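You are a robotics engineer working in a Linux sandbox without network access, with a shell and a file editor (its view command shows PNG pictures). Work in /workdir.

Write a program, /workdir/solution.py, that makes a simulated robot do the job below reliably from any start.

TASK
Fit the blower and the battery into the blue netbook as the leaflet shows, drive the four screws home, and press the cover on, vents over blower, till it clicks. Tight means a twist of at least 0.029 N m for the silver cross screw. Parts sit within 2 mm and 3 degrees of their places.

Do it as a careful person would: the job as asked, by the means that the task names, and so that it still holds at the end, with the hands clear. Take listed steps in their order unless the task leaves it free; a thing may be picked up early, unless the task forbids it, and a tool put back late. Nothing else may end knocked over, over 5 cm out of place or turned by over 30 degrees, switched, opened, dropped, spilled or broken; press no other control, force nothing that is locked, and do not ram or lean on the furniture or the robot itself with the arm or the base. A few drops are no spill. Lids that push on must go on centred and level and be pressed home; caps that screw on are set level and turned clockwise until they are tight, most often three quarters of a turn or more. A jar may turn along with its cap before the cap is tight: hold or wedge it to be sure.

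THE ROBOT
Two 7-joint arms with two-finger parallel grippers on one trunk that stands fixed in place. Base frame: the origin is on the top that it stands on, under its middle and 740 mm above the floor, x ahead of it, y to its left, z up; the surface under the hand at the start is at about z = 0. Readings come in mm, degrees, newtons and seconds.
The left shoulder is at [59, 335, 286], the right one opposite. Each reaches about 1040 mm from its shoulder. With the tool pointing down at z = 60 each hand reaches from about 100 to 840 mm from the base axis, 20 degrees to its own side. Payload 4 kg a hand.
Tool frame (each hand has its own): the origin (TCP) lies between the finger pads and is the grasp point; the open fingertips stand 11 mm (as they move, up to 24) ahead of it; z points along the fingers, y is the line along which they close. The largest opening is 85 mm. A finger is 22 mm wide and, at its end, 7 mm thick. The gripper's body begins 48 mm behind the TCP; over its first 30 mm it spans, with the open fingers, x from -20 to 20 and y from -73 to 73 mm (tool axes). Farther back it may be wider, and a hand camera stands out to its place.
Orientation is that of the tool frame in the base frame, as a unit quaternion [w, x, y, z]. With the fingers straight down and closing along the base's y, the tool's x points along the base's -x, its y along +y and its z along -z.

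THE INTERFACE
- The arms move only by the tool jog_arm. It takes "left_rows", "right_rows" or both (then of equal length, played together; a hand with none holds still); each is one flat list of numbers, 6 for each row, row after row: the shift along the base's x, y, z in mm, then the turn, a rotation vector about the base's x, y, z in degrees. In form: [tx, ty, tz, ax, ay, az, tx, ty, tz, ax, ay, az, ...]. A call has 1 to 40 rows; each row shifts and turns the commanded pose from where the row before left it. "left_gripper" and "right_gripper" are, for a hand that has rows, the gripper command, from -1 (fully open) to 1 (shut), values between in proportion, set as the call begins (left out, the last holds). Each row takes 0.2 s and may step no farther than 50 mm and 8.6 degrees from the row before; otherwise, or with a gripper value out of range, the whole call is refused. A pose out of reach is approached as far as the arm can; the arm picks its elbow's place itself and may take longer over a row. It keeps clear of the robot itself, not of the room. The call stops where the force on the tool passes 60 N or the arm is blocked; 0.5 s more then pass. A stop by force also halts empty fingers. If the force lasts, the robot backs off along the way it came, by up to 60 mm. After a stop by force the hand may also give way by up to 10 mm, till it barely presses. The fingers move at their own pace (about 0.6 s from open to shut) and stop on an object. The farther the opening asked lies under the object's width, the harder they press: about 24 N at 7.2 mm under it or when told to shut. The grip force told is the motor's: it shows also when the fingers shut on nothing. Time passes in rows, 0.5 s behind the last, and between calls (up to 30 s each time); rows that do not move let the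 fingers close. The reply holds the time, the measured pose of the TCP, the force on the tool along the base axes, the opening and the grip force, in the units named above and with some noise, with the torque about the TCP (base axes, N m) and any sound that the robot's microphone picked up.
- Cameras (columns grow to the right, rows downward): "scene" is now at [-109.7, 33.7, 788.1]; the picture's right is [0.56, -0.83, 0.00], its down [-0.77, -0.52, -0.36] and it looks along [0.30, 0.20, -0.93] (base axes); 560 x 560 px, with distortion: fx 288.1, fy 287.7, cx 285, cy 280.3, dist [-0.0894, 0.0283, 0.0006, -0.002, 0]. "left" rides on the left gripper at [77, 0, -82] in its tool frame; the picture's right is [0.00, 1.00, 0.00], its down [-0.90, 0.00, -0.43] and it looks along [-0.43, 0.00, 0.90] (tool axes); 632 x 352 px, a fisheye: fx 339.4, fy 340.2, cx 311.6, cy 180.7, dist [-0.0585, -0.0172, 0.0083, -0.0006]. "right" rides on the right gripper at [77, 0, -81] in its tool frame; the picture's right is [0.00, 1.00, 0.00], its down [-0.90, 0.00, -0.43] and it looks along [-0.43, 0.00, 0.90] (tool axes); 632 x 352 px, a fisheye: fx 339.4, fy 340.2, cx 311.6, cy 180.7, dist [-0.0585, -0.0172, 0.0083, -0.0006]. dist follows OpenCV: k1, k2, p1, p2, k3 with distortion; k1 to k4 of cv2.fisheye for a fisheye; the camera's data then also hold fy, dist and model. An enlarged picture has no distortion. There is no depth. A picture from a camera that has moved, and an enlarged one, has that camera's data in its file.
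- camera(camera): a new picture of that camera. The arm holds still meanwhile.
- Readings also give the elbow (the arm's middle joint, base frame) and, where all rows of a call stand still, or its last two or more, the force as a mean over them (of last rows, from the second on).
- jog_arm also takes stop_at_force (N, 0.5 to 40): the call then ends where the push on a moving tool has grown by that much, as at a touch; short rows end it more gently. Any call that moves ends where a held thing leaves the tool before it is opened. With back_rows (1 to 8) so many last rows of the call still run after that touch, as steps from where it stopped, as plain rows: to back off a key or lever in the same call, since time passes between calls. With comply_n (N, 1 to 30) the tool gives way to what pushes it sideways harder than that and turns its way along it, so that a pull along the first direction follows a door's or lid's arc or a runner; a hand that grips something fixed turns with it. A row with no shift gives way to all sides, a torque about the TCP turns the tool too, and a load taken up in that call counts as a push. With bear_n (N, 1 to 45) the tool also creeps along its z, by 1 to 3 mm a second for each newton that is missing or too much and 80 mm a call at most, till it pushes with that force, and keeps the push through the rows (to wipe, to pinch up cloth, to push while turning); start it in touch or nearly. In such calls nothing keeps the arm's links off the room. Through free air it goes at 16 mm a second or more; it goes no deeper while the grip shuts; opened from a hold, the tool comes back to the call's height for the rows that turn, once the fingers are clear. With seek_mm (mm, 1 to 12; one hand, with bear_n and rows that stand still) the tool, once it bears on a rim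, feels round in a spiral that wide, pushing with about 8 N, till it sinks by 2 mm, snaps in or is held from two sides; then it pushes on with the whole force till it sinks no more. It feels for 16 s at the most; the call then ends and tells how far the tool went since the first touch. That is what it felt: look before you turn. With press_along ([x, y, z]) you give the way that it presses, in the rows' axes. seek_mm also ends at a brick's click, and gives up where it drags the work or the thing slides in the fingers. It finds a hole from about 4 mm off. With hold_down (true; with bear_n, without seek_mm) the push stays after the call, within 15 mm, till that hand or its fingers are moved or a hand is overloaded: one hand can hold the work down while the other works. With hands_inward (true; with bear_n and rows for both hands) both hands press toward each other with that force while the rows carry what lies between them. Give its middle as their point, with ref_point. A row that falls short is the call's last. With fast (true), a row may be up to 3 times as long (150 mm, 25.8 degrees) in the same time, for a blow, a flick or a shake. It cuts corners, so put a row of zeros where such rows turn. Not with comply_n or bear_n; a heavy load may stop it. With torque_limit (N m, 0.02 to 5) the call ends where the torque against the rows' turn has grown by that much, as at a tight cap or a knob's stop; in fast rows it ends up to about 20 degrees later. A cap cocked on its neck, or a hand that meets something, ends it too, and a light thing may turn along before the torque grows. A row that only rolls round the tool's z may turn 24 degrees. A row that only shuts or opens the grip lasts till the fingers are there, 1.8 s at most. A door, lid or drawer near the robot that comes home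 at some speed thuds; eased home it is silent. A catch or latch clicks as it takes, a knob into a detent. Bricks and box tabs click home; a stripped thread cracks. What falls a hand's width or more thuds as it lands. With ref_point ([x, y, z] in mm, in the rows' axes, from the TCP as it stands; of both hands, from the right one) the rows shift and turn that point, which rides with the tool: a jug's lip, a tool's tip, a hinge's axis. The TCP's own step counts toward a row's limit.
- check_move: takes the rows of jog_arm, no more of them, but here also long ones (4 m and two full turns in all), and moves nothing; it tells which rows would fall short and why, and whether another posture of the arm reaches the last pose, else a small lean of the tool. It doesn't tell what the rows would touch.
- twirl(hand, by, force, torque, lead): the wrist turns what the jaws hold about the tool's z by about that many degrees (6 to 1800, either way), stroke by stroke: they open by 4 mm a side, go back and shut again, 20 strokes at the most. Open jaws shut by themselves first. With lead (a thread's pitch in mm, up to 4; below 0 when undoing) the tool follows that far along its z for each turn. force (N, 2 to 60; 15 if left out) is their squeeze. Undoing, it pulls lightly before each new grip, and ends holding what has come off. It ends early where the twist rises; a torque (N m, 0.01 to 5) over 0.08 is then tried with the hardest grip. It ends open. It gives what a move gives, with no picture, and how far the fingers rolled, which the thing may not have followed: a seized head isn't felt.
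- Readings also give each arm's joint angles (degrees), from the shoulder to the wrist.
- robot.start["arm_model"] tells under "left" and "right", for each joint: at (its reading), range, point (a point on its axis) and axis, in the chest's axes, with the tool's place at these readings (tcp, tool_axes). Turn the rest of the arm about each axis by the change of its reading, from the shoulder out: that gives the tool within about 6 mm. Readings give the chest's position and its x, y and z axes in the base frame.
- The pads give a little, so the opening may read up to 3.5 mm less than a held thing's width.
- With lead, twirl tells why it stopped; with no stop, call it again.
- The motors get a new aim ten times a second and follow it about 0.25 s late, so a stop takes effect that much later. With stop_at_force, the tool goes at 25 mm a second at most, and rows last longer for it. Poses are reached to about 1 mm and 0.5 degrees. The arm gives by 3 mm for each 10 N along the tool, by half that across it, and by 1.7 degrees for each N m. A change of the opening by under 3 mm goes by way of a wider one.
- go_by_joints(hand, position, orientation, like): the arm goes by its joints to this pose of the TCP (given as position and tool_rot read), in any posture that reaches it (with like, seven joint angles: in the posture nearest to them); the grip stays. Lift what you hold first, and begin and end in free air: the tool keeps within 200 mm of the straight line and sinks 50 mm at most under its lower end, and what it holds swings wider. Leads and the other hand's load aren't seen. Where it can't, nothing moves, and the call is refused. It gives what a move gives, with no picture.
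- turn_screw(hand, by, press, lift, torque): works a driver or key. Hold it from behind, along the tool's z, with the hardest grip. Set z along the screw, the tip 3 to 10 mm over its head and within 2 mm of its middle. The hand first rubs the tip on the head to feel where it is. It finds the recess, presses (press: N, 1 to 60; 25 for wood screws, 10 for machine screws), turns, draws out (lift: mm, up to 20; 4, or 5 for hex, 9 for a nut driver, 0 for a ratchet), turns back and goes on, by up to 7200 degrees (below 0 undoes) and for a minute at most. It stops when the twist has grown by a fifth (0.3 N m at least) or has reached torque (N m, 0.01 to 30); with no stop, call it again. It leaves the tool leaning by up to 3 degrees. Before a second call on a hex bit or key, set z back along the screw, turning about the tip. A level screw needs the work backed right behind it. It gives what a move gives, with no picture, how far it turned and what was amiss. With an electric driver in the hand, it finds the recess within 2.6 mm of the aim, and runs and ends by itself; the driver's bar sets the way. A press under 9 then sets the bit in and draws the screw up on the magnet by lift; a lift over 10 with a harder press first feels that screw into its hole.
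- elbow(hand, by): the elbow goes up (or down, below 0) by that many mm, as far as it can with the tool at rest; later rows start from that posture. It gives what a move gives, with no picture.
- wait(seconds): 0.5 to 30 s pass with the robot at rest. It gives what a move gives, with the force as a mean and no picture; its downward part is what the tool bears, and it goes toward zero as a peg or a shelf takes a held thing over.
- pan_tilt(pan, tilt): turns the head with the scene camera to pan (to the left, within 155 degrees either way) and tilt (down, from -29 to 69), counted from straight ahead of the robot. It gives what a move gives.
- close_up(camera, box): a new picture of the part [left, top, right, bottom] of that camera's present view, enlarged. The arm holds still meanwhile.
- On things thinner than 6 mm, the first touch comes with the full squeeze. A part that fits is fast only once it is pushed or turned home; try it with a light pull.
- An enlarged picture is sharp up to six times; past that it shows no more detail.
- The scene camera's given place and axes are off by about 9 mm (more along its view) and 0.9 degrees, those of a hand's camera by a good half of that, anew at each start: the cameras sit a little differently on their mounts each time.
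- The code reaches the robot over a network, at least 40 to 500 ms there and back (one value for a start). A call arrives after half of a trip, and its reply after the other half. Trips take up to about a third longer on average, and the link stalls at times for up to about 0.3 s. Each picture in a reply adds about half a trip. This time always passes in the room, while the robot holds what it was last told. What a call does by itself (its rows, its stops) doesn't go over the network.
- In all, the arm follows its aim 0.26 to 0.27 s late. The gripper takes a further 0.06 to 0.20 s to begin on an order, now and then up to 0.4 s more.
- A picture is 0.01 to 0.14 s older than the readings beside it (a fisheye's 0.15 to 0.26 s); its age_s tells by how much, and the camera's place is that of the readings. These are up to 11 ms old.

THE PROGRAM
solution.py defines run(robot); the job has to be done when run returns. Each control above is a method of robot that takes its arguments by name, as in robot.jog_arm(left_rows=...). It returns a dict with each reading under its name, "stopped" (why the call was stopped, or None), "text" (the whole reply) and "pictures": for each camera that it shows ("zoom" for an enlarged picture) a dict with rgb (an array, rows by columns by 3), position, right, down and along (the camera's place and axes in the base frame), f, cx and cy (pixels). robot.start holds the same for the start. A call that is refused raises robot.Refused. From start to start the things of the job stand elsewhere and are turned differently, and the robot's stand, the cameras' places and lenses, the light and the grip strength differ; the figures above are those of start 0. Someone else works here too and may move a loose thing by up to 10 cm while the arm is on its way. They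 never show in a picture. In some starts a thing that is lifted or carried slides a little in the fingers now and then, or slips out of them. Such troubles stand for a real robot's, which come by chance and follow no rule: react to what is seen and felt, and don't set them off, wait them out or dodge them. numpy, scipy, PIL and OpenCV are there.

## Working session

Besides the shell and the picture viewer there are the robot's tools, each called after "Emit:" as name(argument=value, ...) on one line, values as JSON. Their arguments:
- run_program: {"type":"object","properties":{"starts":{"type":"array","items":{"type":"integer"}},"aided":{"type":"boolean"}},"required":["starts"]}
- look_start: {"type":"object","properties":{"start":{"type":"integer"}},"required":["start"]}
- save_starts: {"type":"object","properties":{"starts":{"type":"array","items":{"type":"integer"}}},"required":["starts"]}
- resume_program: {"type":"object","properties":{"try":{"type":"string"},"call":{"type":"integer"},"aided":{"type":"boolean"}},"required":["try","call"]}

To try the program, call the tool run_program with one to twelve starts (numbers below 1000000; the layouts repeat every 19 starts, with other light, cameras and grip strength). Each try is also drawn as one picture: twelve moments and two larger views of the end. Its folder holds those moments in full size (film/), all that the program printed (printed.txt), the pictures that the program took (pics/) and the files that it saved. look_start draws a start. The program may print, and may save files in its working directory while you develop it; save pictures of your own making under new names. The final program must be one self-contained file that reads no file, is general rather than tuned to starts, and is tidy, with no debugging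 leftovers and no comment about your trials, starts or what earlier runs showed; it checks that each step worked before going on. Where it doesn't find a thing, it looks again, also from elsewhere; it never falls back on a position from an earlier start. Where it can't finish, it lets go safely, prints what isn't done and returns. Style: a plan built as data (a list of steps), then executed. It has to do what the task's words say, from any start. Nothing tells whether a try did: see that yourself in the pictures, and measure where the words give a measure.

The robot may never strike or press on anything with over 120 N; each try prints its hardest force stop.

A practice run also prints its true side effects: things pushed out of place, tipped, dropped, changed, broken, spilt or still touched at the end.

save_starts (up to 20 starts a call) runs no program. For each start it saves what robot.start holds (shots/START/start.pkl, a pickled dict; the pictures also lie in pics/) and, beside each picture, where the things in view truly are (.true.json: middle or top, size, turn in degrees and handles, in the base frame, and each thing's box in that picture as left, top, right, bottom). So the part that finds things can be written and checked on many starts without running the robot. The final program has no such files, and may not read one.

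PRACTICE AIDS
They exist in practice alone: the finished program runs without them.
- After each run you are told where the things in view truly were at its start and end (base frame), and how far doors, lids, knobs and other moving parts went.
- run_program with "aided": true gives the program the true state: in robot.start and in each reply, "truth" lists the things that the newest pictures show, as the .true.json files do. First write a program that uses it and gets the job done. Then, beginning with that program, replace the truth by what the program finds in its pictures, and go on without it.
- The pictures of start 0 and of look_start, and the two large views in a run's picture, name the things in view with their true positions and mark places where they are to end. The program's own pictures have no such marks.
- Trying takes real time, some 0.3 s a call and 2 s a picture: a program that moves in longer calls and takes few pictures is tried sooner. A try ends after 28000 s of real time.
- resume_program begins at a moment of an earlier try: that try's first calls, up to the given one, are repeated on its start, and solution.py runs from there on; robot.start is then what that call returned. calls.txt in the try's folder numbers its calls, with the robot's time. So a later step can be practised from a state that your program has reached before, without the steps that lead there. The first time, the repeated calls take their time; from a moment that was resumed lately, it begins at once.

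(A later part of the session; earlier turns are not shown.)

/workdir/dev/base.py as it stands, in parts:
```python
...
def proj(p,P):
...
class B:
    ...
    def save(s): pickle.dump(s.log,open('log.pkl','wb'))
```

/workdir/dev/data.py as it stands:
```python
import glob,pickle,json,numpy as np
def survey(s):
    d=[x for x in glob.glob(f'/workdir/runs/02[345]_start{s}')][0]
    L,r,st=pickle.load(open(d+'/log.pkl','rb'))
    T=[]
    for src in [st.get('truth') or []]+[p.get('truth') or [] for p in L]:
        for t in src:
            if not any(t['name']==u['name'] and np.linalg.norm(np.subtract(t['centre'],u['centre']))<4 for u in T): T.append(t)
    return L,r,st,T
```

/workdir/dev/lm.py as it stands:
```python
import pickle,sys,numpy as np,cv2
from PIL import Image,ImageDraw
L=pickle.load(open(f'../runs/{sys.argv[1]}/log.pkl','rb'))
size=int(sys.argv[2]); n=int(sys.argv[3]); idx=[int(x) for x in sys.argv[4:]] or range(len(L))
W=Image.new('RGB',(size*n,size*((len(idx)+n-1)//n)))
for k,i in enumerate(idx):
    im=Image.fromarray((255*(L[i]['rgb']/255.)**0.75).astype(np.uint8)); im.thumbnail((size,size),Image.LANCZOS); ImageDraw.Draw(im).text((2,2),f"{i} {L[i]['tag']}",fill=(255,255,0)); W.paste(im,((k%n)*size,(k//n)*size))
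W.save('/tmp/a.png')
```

View /tmp/a.png

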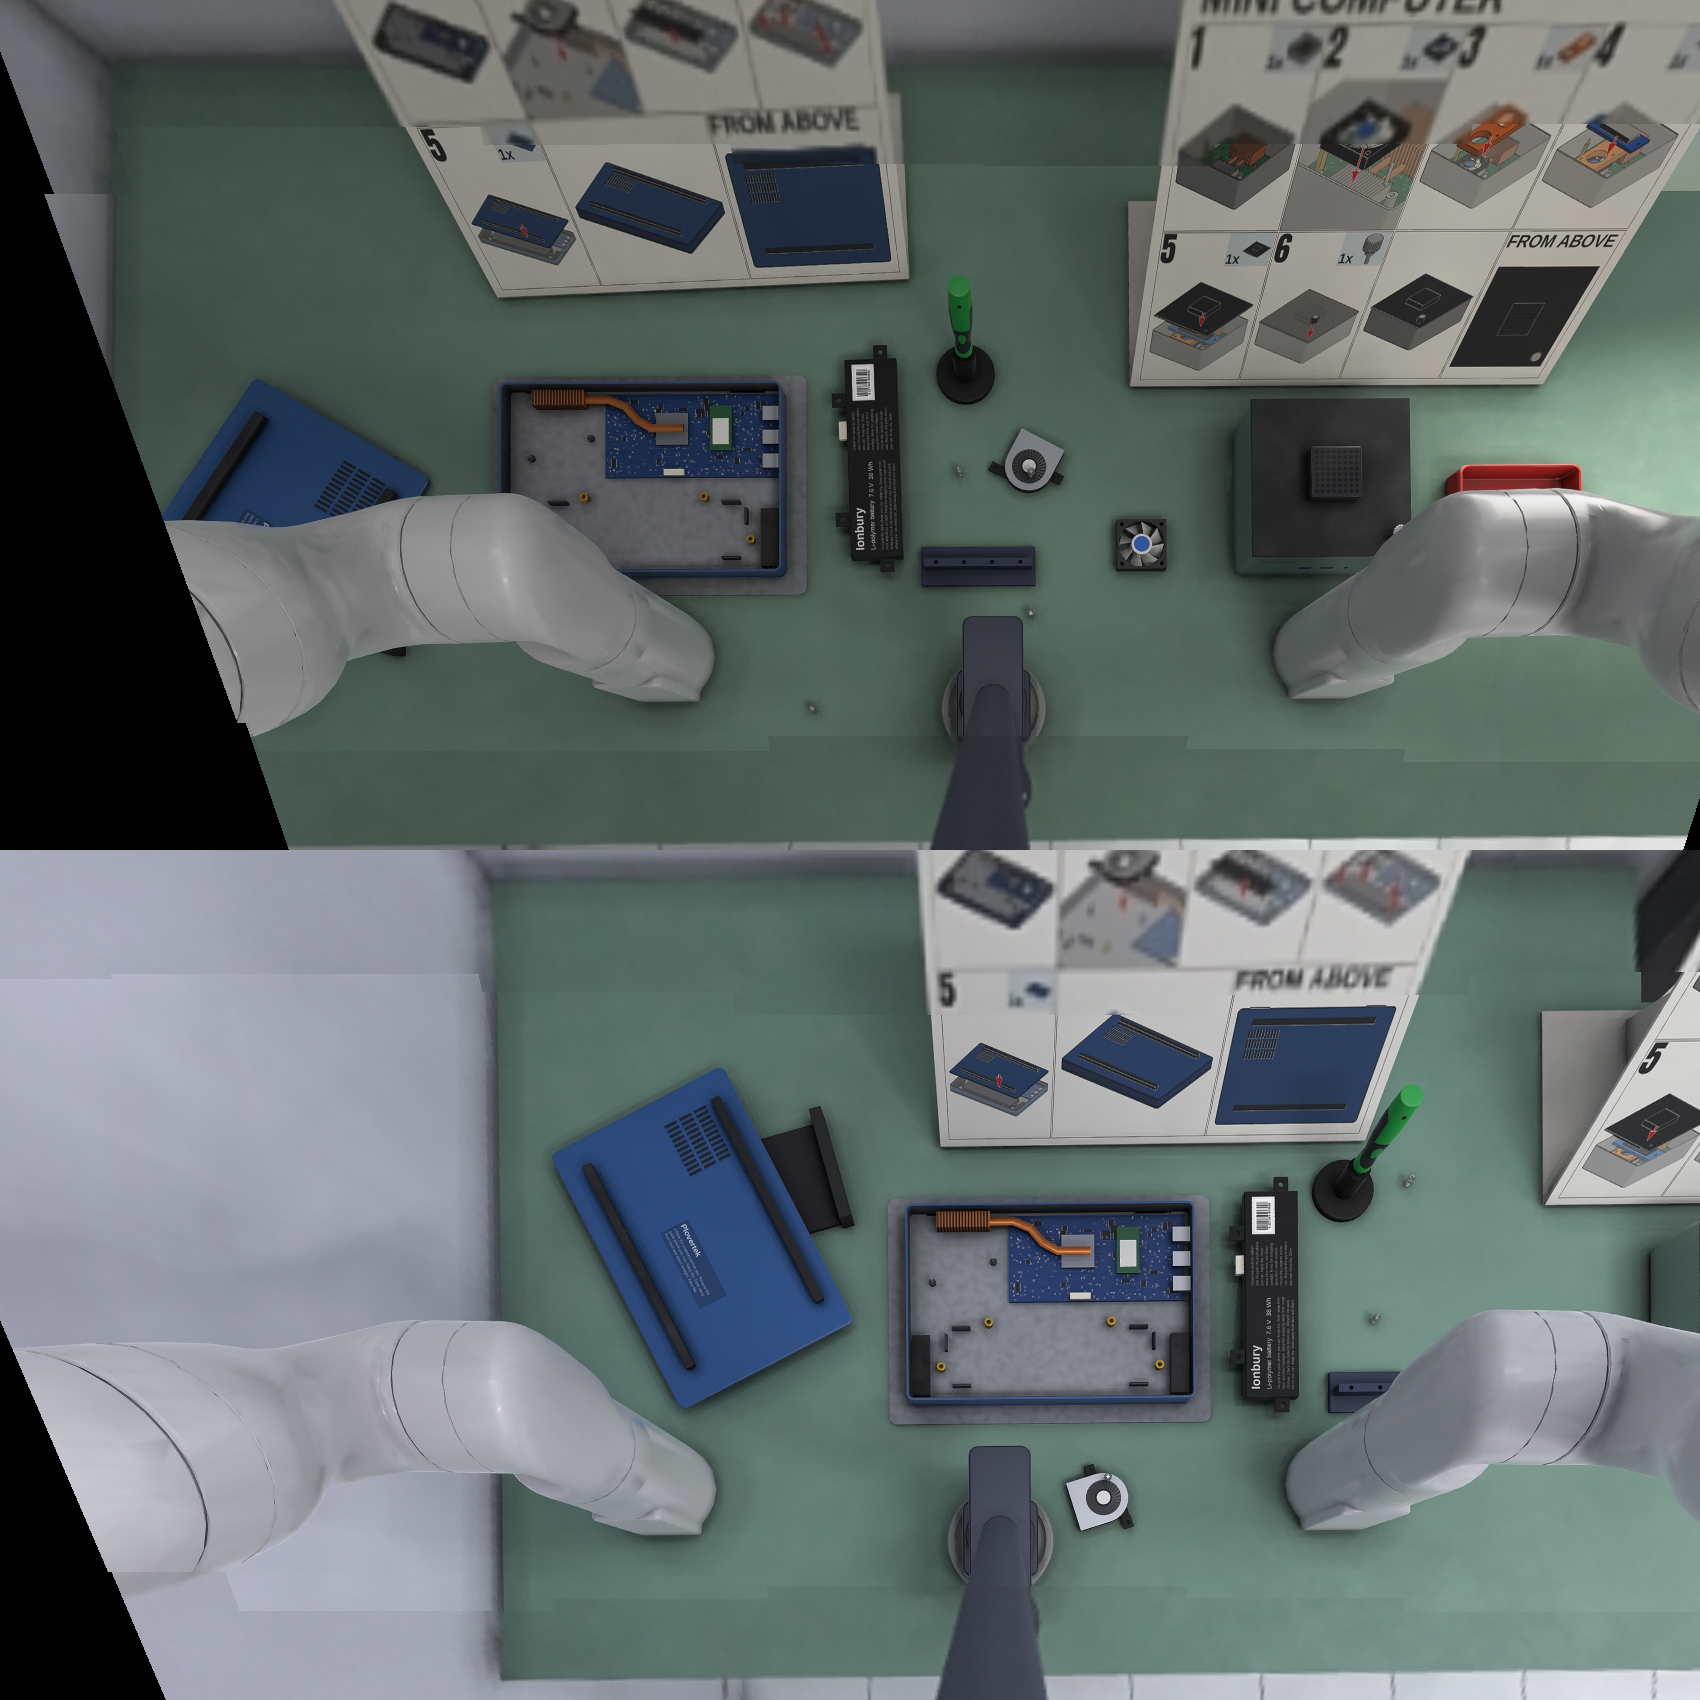

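```bash
cd /workdir/dev; python3 t3.py; python3 - <<'E'
import pickle,glob
for r in ['004','006','008','009','010','013','014','017','020','021','022']:
    try: L=pickle.load(open(f'../runs/{r}_start3/log.pkl','rb'))
    except Exception as e: print(r,e); continue
    print(r,[(i,p['cam'][0],p['tag']) for i,p in enumerate(L)])
E
```

```text
004 [(0, 'r', 'nb'), (1, 'r', 'nb'), (2, 'r', 'nb'), (3, 'r', 'nb'), (4, 'r', 'nb'), (5, 'r', 'nb'), (6, 'r', 'nb'), (7, 'r', 'nb'), (8, 'r', 'bat'), (9, 'r', 'bat'), (10, 'r', 'blower'), (11, 'r', 'blower'), (12, 'r', 'screw'), (13, 'r', 'screw')]
006 [(0, 'r', 's0'), (1, 'r', 's1'), (2, 'r', 's2'), (3, 'r', 's3'), (4, 'r', 's0'), (5, 'r', 's1'), (6, 'r', 's2'), (7, 'r', 's3'), (8, 'r', 's0'), (9, 'r', 's1'), (10, 'r', 's2'), (11, 'r', 's3'), (12, 'r', 's0'), (13, 'r', 's1'), (14, 'r', 's2'), (15, 'r', 's3'), (16, 'r', 's0'), (17, 'r', 's1'), (18, 'r', 's2'), (19, 'r', 's3'), (20, 'r', 's0'), (21, 'r', 's1'), (22, 'r', 's2'), (23, 'r', 's3'), (24, 'r', 's0'), (25, 'r', 's1'), (26, 'r', 's2'), (27, 'r', 's3'), (28, 'r', 's0'), (29, 'r', 's1'), (30, 'r', 's2'), (31, 'r', 's3'), (32, 'r', 'fing-1'), (33, 'r', 'fing0'), (34, 'r', 'fing0.8'), (35, 'r', 'fing1'), (36, 'l', 's0'), (37, 'l', 's1'), (38, 'l', 's2'), (39, 'l', 's3'), (40, 'l', 's0'), (41, 'l', 's1'), (42, 'l', 's2'), (43, 'l', 's3'), (44, 'l', 's0'), (45, 'l', 's1'), (46, 'l', 's2'), (47, 'l', 's3'), (48, 'l', 's0'), (49, 'l', 's1'), (50, 'l', 's2'), (51, 'l', 's3'), (52, 'l', 's0'), (53, 'l', 's1'), (54, 'l', 's2'), (55, 'l', 's3'), (56, 'l', 's0'), (57, 'l', 's1'), (58, 'l', 's2'), (59, 'l', 's3'), (60, 'l', 's0'), (61, 'l', 's1'), (62, 'l', 's2'), (63, 'l', 's3'), (64, 'l', 's0'), (65, 'l', 's1'), (66, 'l', 's2'), (67, 'l', 's3'), (68, 'l', 'fing-1'), (69, 'l', 'fing0'),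 (70, 'l', 'fing0.8'), (71, 'l', 'fing1')]
008 [(0, 'r', 'pins'), (1, 'r', 'pins'), (2, 'r', 'pins'), (3, 'r', 'ribs'), (4, 'r', 'ribs'), (5, 'r', 'blower'), (6, 'r', 'blower'), (7, 'r', 'blower'), (8, 'r', 'pre'), (9, 'r', 'held'), (10, 'r', 'held'), (11, 'r', 'hover'), (12, 'r', 'touch'), (13, 'r', 'bear'), (14, 'r', 'after'), (15, 'r', 'battery'), (16, 'r', 'battery'), (17, 'r', 'battery'), (18, 'r', 'pre'), (19, 'r', 'held'), (20, 'r', 'hover'), (21, 'r', 'touch'), (22, 'r', 'after'), (23, 'r', 'tabs'), (24, 'r', 'tabs')]
009 [(0, 'r', 'pre'), (1, 'r', 'held'), (2, 'r', 'hover'), (3, 'r', 'touch'), (4, 'r', 'after'), (5, 'r', 'tabs'), (6, 'r', 'tabs'), (7, 'r', 'tabs'), (8, 'r', 'pre'), (9, 'r', 'gripped'), (10, 'r', 'held')]
010 [Errno 2] No such file or directory: '../runs/010_start3/log.pkl'
013 [(0, 'l', 'cover'), (1, 'l', 'cover'), (2, 'l', 'cover'), (3, 'l', 'cover'), (4, 'l', 'cover'), (5, 'l', 'cover'), (6, 'l', 'cover'), (7, 'r', 'bear'), (8, 'r', 'after'), (9, 'r', 'after'), (10, 'r', 'held'), (11, 'r', 'hover'), (12, 's', ''), (13, 's', ''), (14, 'r', 'hover'), (15, 's', ''), (16, 'r', 'turn'), (17, 's', ''), (18, 'r', 'hover'), (19, 's', ''), (20, 'r', 'hover'), (21, 's', ''), (22, 'r', 'hover'), (23, 's', '')]
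014 [(0, 'r', 'turn'), (1, 'r', 'turn'), (2, 'r', 'turn'), (3, 'r', 'turn'), (4, 'r', 'turn'), (5, 'r', 'turn'), (6, 'r', 'turn'), (7, 'r', 'turn'), (8, 'r', 'turn')]
017 [(0, 'r', 'turn'), (1, 'r', 'turn'), (2, 'r', 'turn')]
020 [(0, 'r', 'turn'), (1, 'r', 'turn'), (2, 'r', 'turn'), (3, 'r', 'turn'), (4, 'r', 'turn'), (5, 'r', 'turn'), (6, 'r', 'turn'), (7, 'r', 'turn'), (8, 'r', 'turn'), (9, 'r', 'turn'), (10, 'r', 'turn'), (11, 'r', 'turn'), (12, 'r', 'turn'), (13, 'r', 'turn'), (14, 'r', 'turn'), (15, 'r', 'turn'), (16, 'r', 'turn'), (17, 'r', 'turn'), (18, 'r', 'turn'), (19, 'r', 'turn'), (20, 'r', 'turn'), (21, 'r', 'turn'), (22, 'r', 'turn'), (23, 'r', 'turn'), (24, 'r', 'turn'), (25, 'r', 'turn'), (26, 'r', 'turn'), (27, 'r', 'turn'), (28, 'r', 'turn'), (29, 'r', 'turn'), (30, 'r', 'turn'), (31, 'r', 'turn'), (32, 'r', 'turn'), (33, 'r', 'turn'), (34, 'r', 'turn')]
021 [(0, 'l', 'pre'), (1, 'l', 'held'), (2, 'l', 'carry'), (3, 'l', 'hover'), (4, 'l', 'hover'), (5, 'l', 'touch'), (6, 'l', 'bear'), (7, 'l', 'after')]
022 [Errno 2] No such file or directory: '../runs/022_start3/log.pkl'
```

View /tmp/a.png

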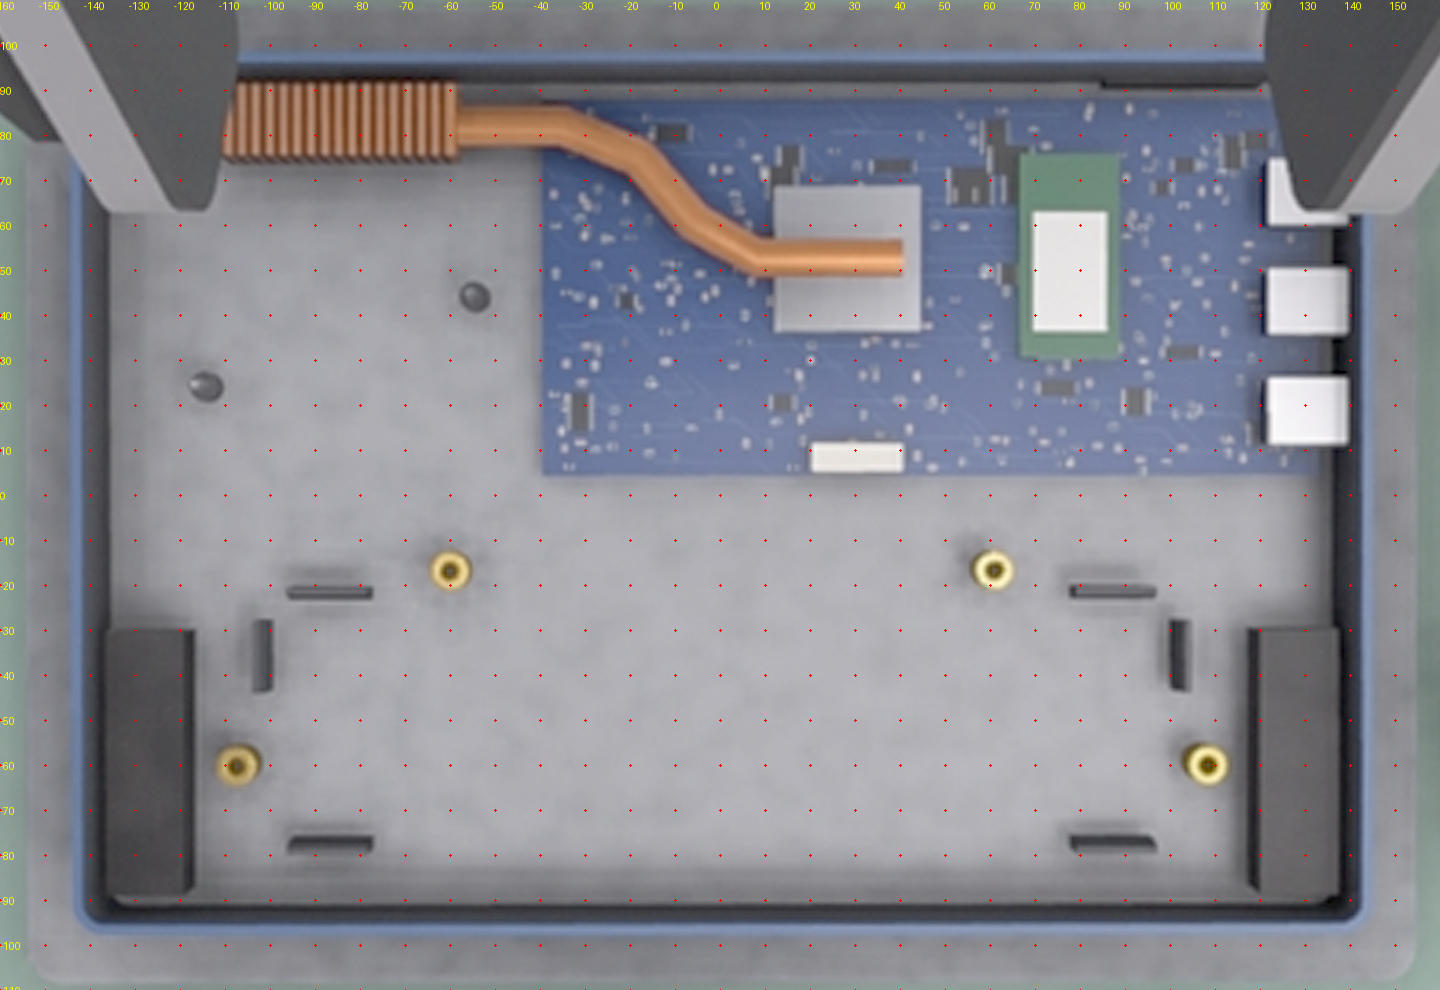

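View /tmp/b.png

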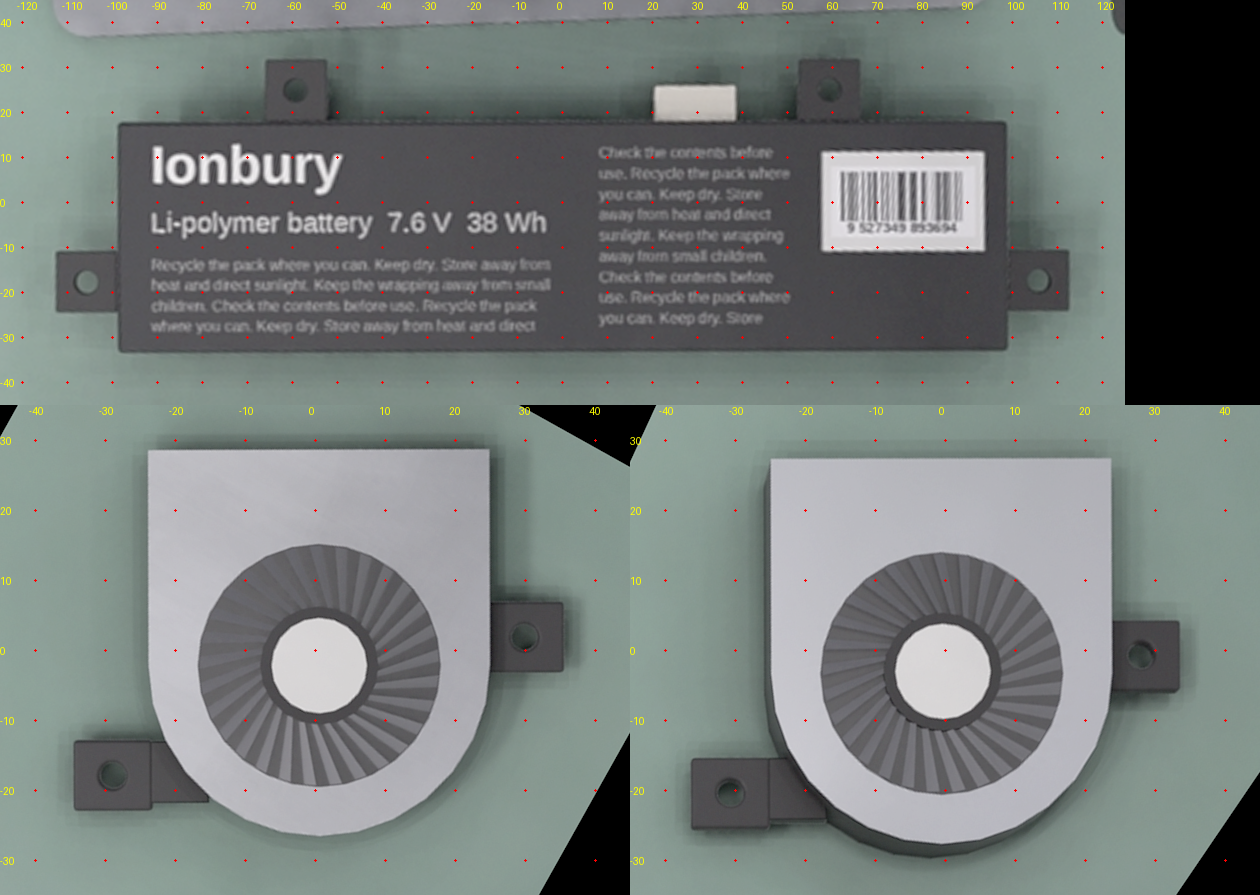

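```bash
cd /workdir/dev; python3 lm.py 008_start3 480 4 8 9 11 12 18 19 20 22; cp /tmp/a.png /tmp/b.png;  python3 lm.py 013_start3 480 4 8 9 10 11 14 16 0 3; cp /tmp/a.png /tmp/c.png; python3 lm.py 021_start3 480 4 0 1 3 7; python3 - <<'E'
from PIL import Image
a,b,c=[Image.open(f'/tmp/{x}.png') for x in 'abc']
W=Image.new('RGB',(1920,a.height+c.height)); W.paste(c,(0,0)); W.paste(a,(0,c.height)); W.save('/tmp/c.png')
E
```

```text
(no output)
```

View /tmp/b.png

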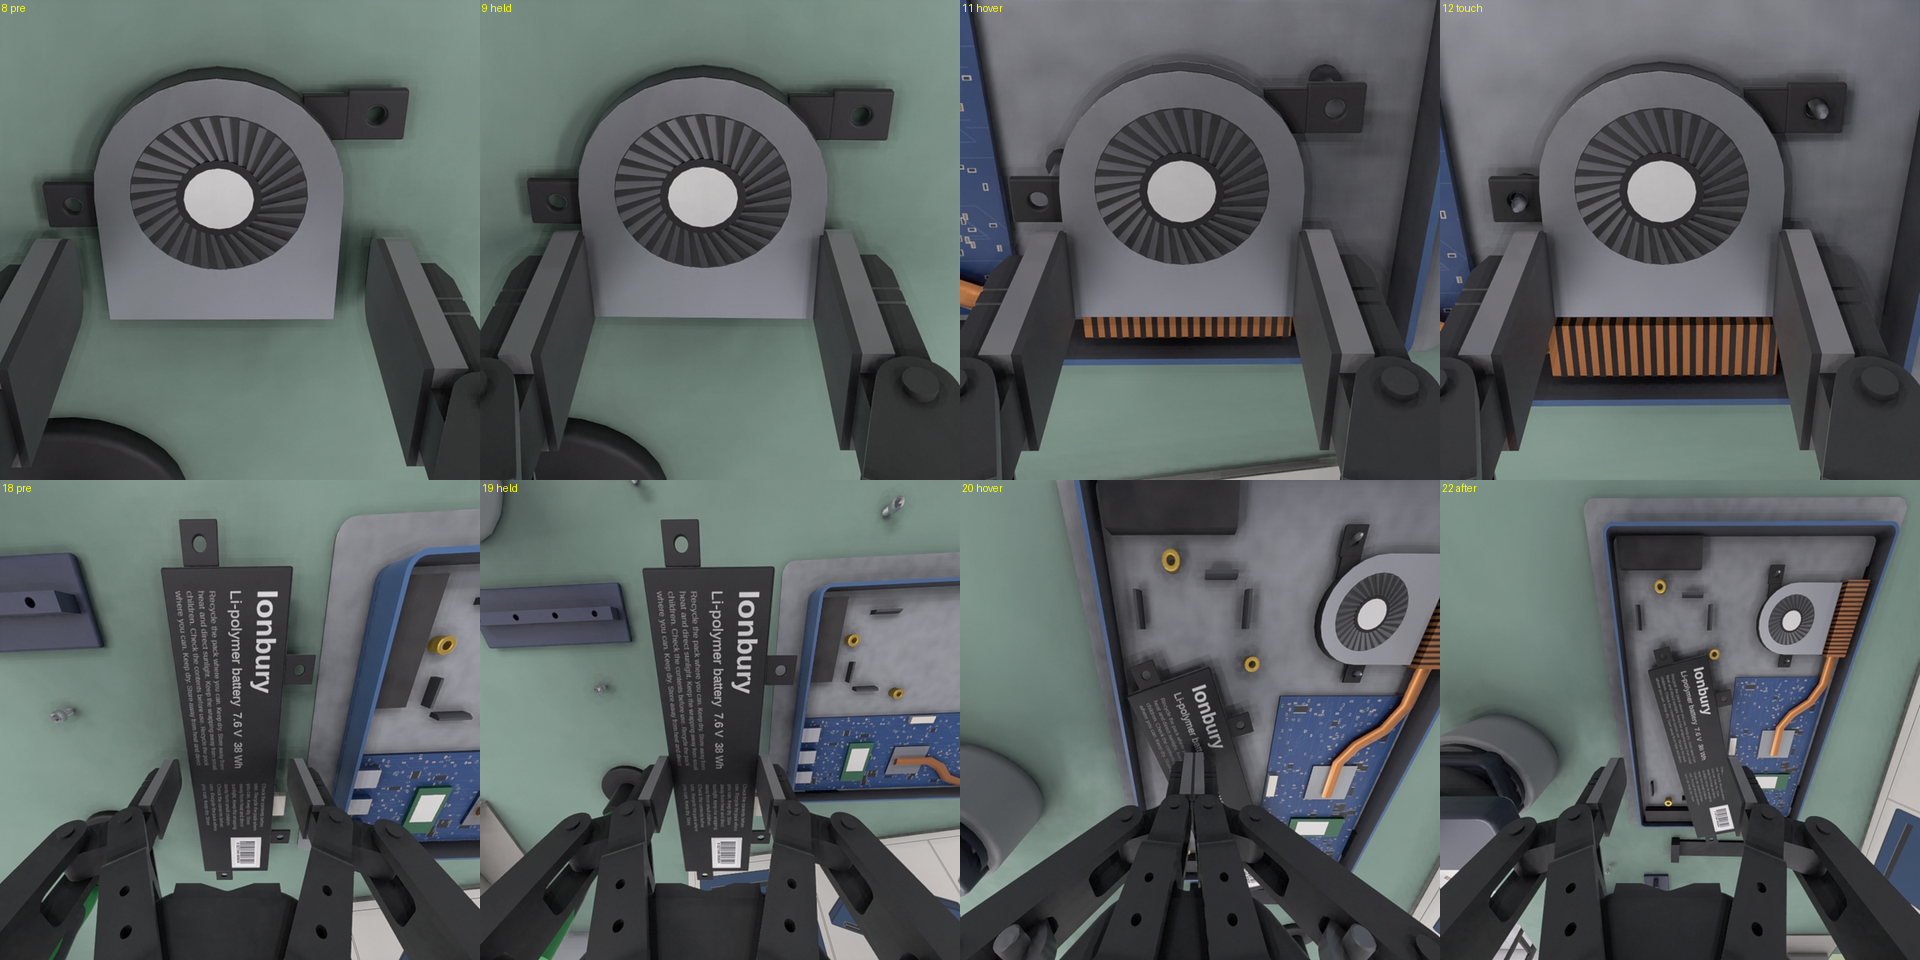

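View /tmp/c.png

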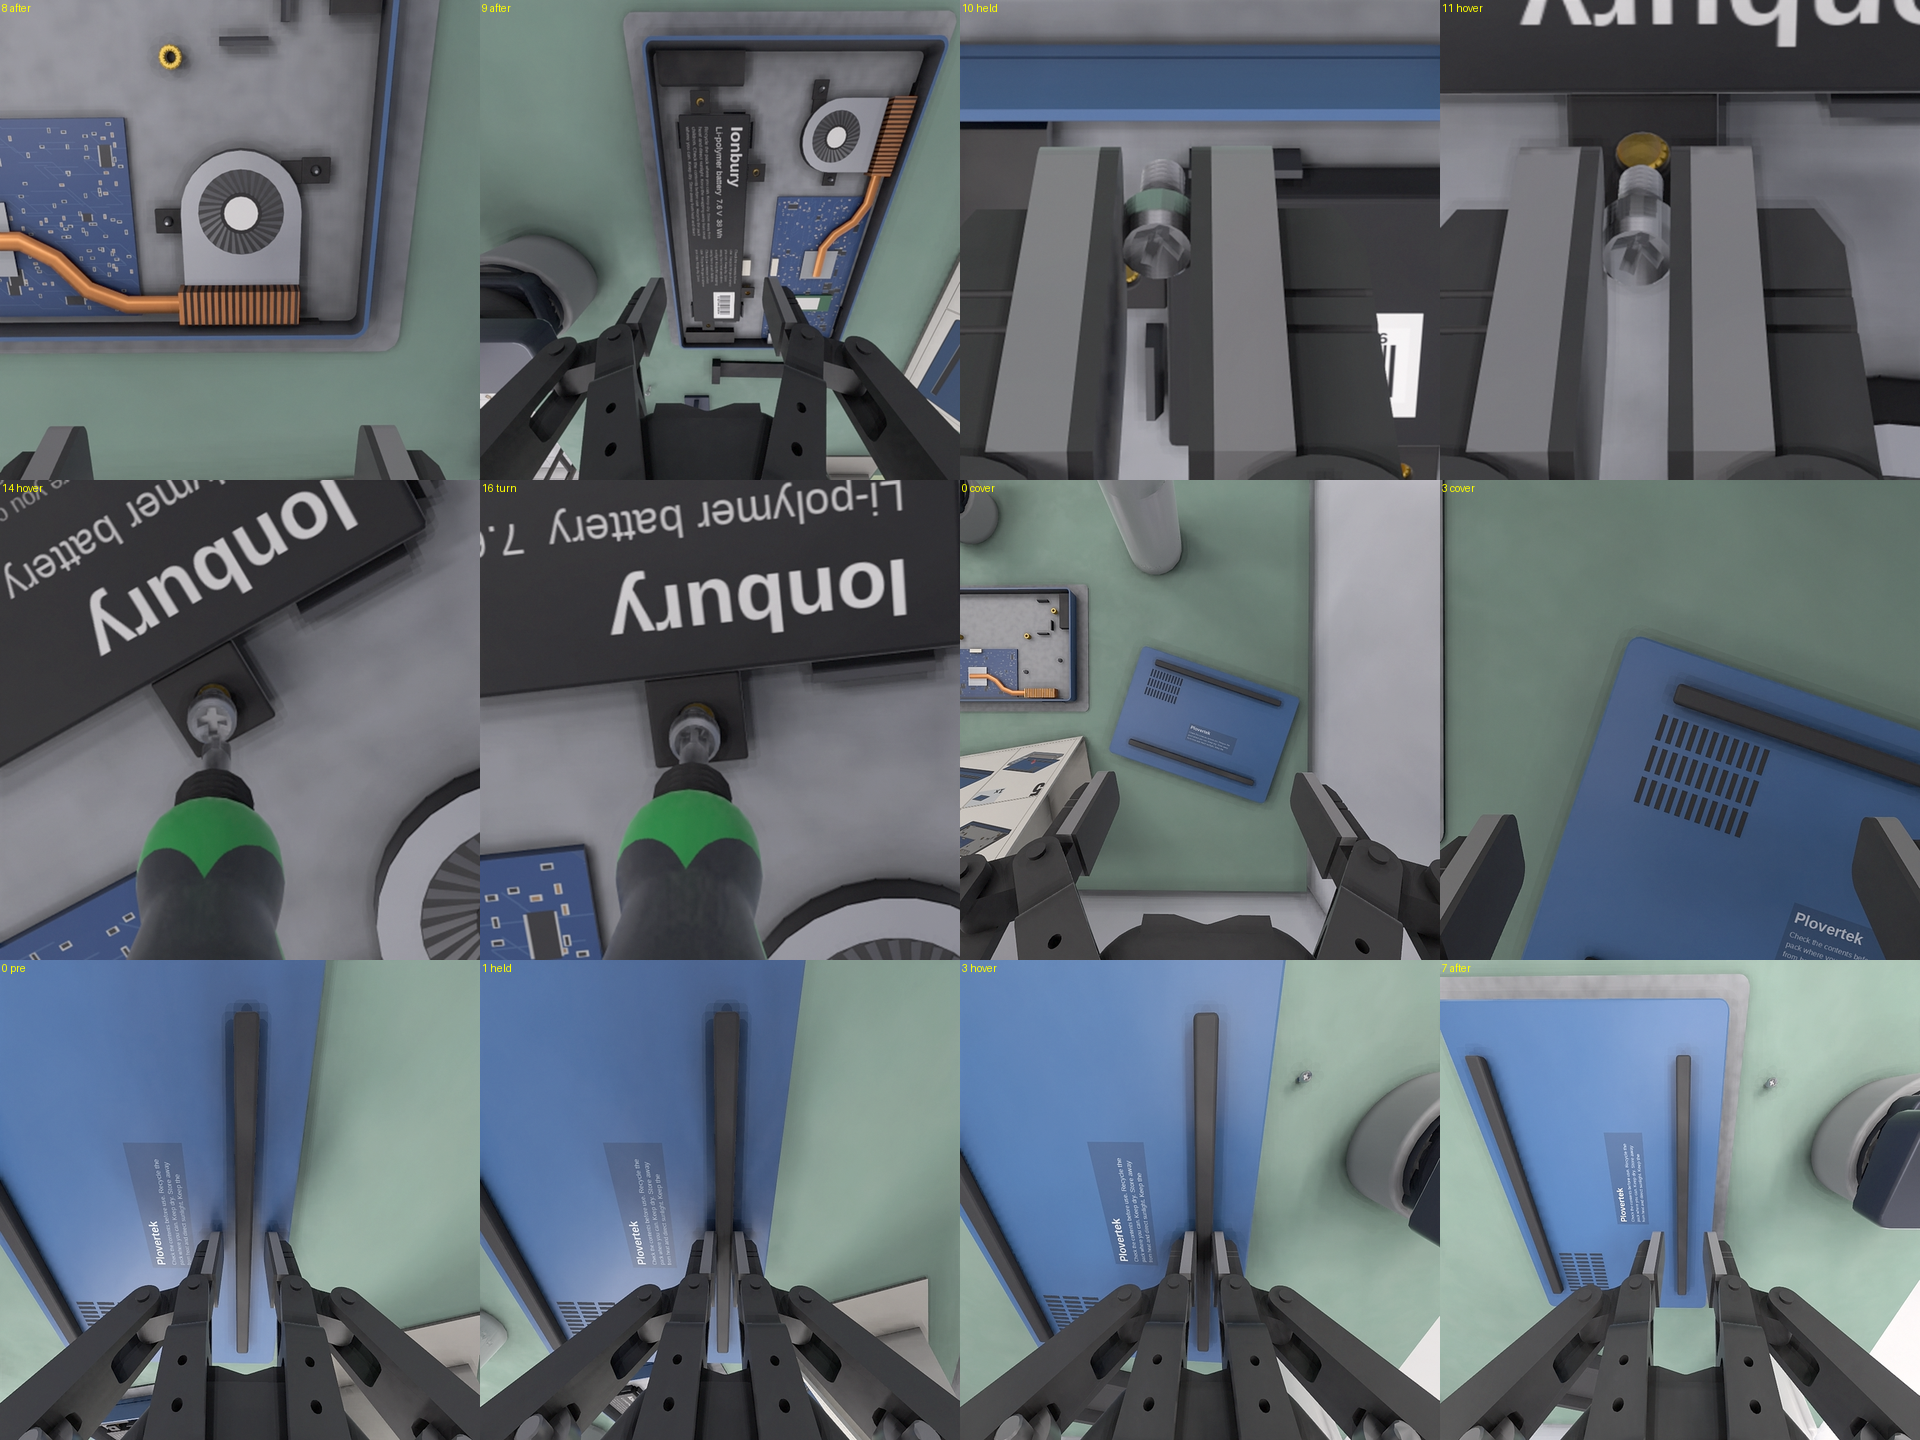

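```bash
cd /workdir/dev; python3 - <<'E'
import pickle,numpy as np
from PIL import Image,ImageDraw
import glob
from base import *
from data import survey
ims=[]
for r,idx in (('004',[12,13]),('009',[5,6,7,8,9,10]),('013',[18,20,22]),('020',[30])):
    L=pickle.load(open(f'../runs/{r}_start3/log.pkl','rb'))
    for i in idx: ims.append((f'{r}:{i} f{L[i]["f"]:.0f}',L[i]['rgb']))
W=Image.new('RGB',(1920,1440))
for k,(t,im) in enumerate(ims):
    I=Image.fromarray((255*(im/255.)**0.8).astype(np.uint8)).resize((480,480),Image.LANCZOS); ImageDraw.Draw(I).text((2,2),t,fill=(255,255,0)); W.paste(I,((k%4)*480,(k//4)*480))
W.save('/tmp/a.png')
# screws in survey tiles
W=Image.new('RGB',(1920,10*160)); k=0
for s in range(19):
    L,r,st,T=survey(s)
    for t in T:
        if t['name']!='silver cross screw': continue
        best=None
        for p in L:
            if p['tag']!='tile': continue
            u=proj(p,t['centre']); m=min(u.min(),559-u.max())
            if m>20 and (best is None or m>best[0]): best=(m,p,u)
        if best:
            m,p,u=best; c=p['rgb'][int(u[1])-20:int(u[1])+20,int(u[0])-20:int(u[0])+20]
            I=Image.fromarray(c).resize((160,160),Image.BICUBIC); ImageDraw.Draw(I).text((2,2),f"{s} {t['centre'][:2]}",fill=(255,255,0)); W.paste(I,((k%12)*160,(k//12)*160))
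        k+=1
W.crop((0,0,1920,160*7)).save('/tmp/b.png')
E
```

```text
(no output)
```

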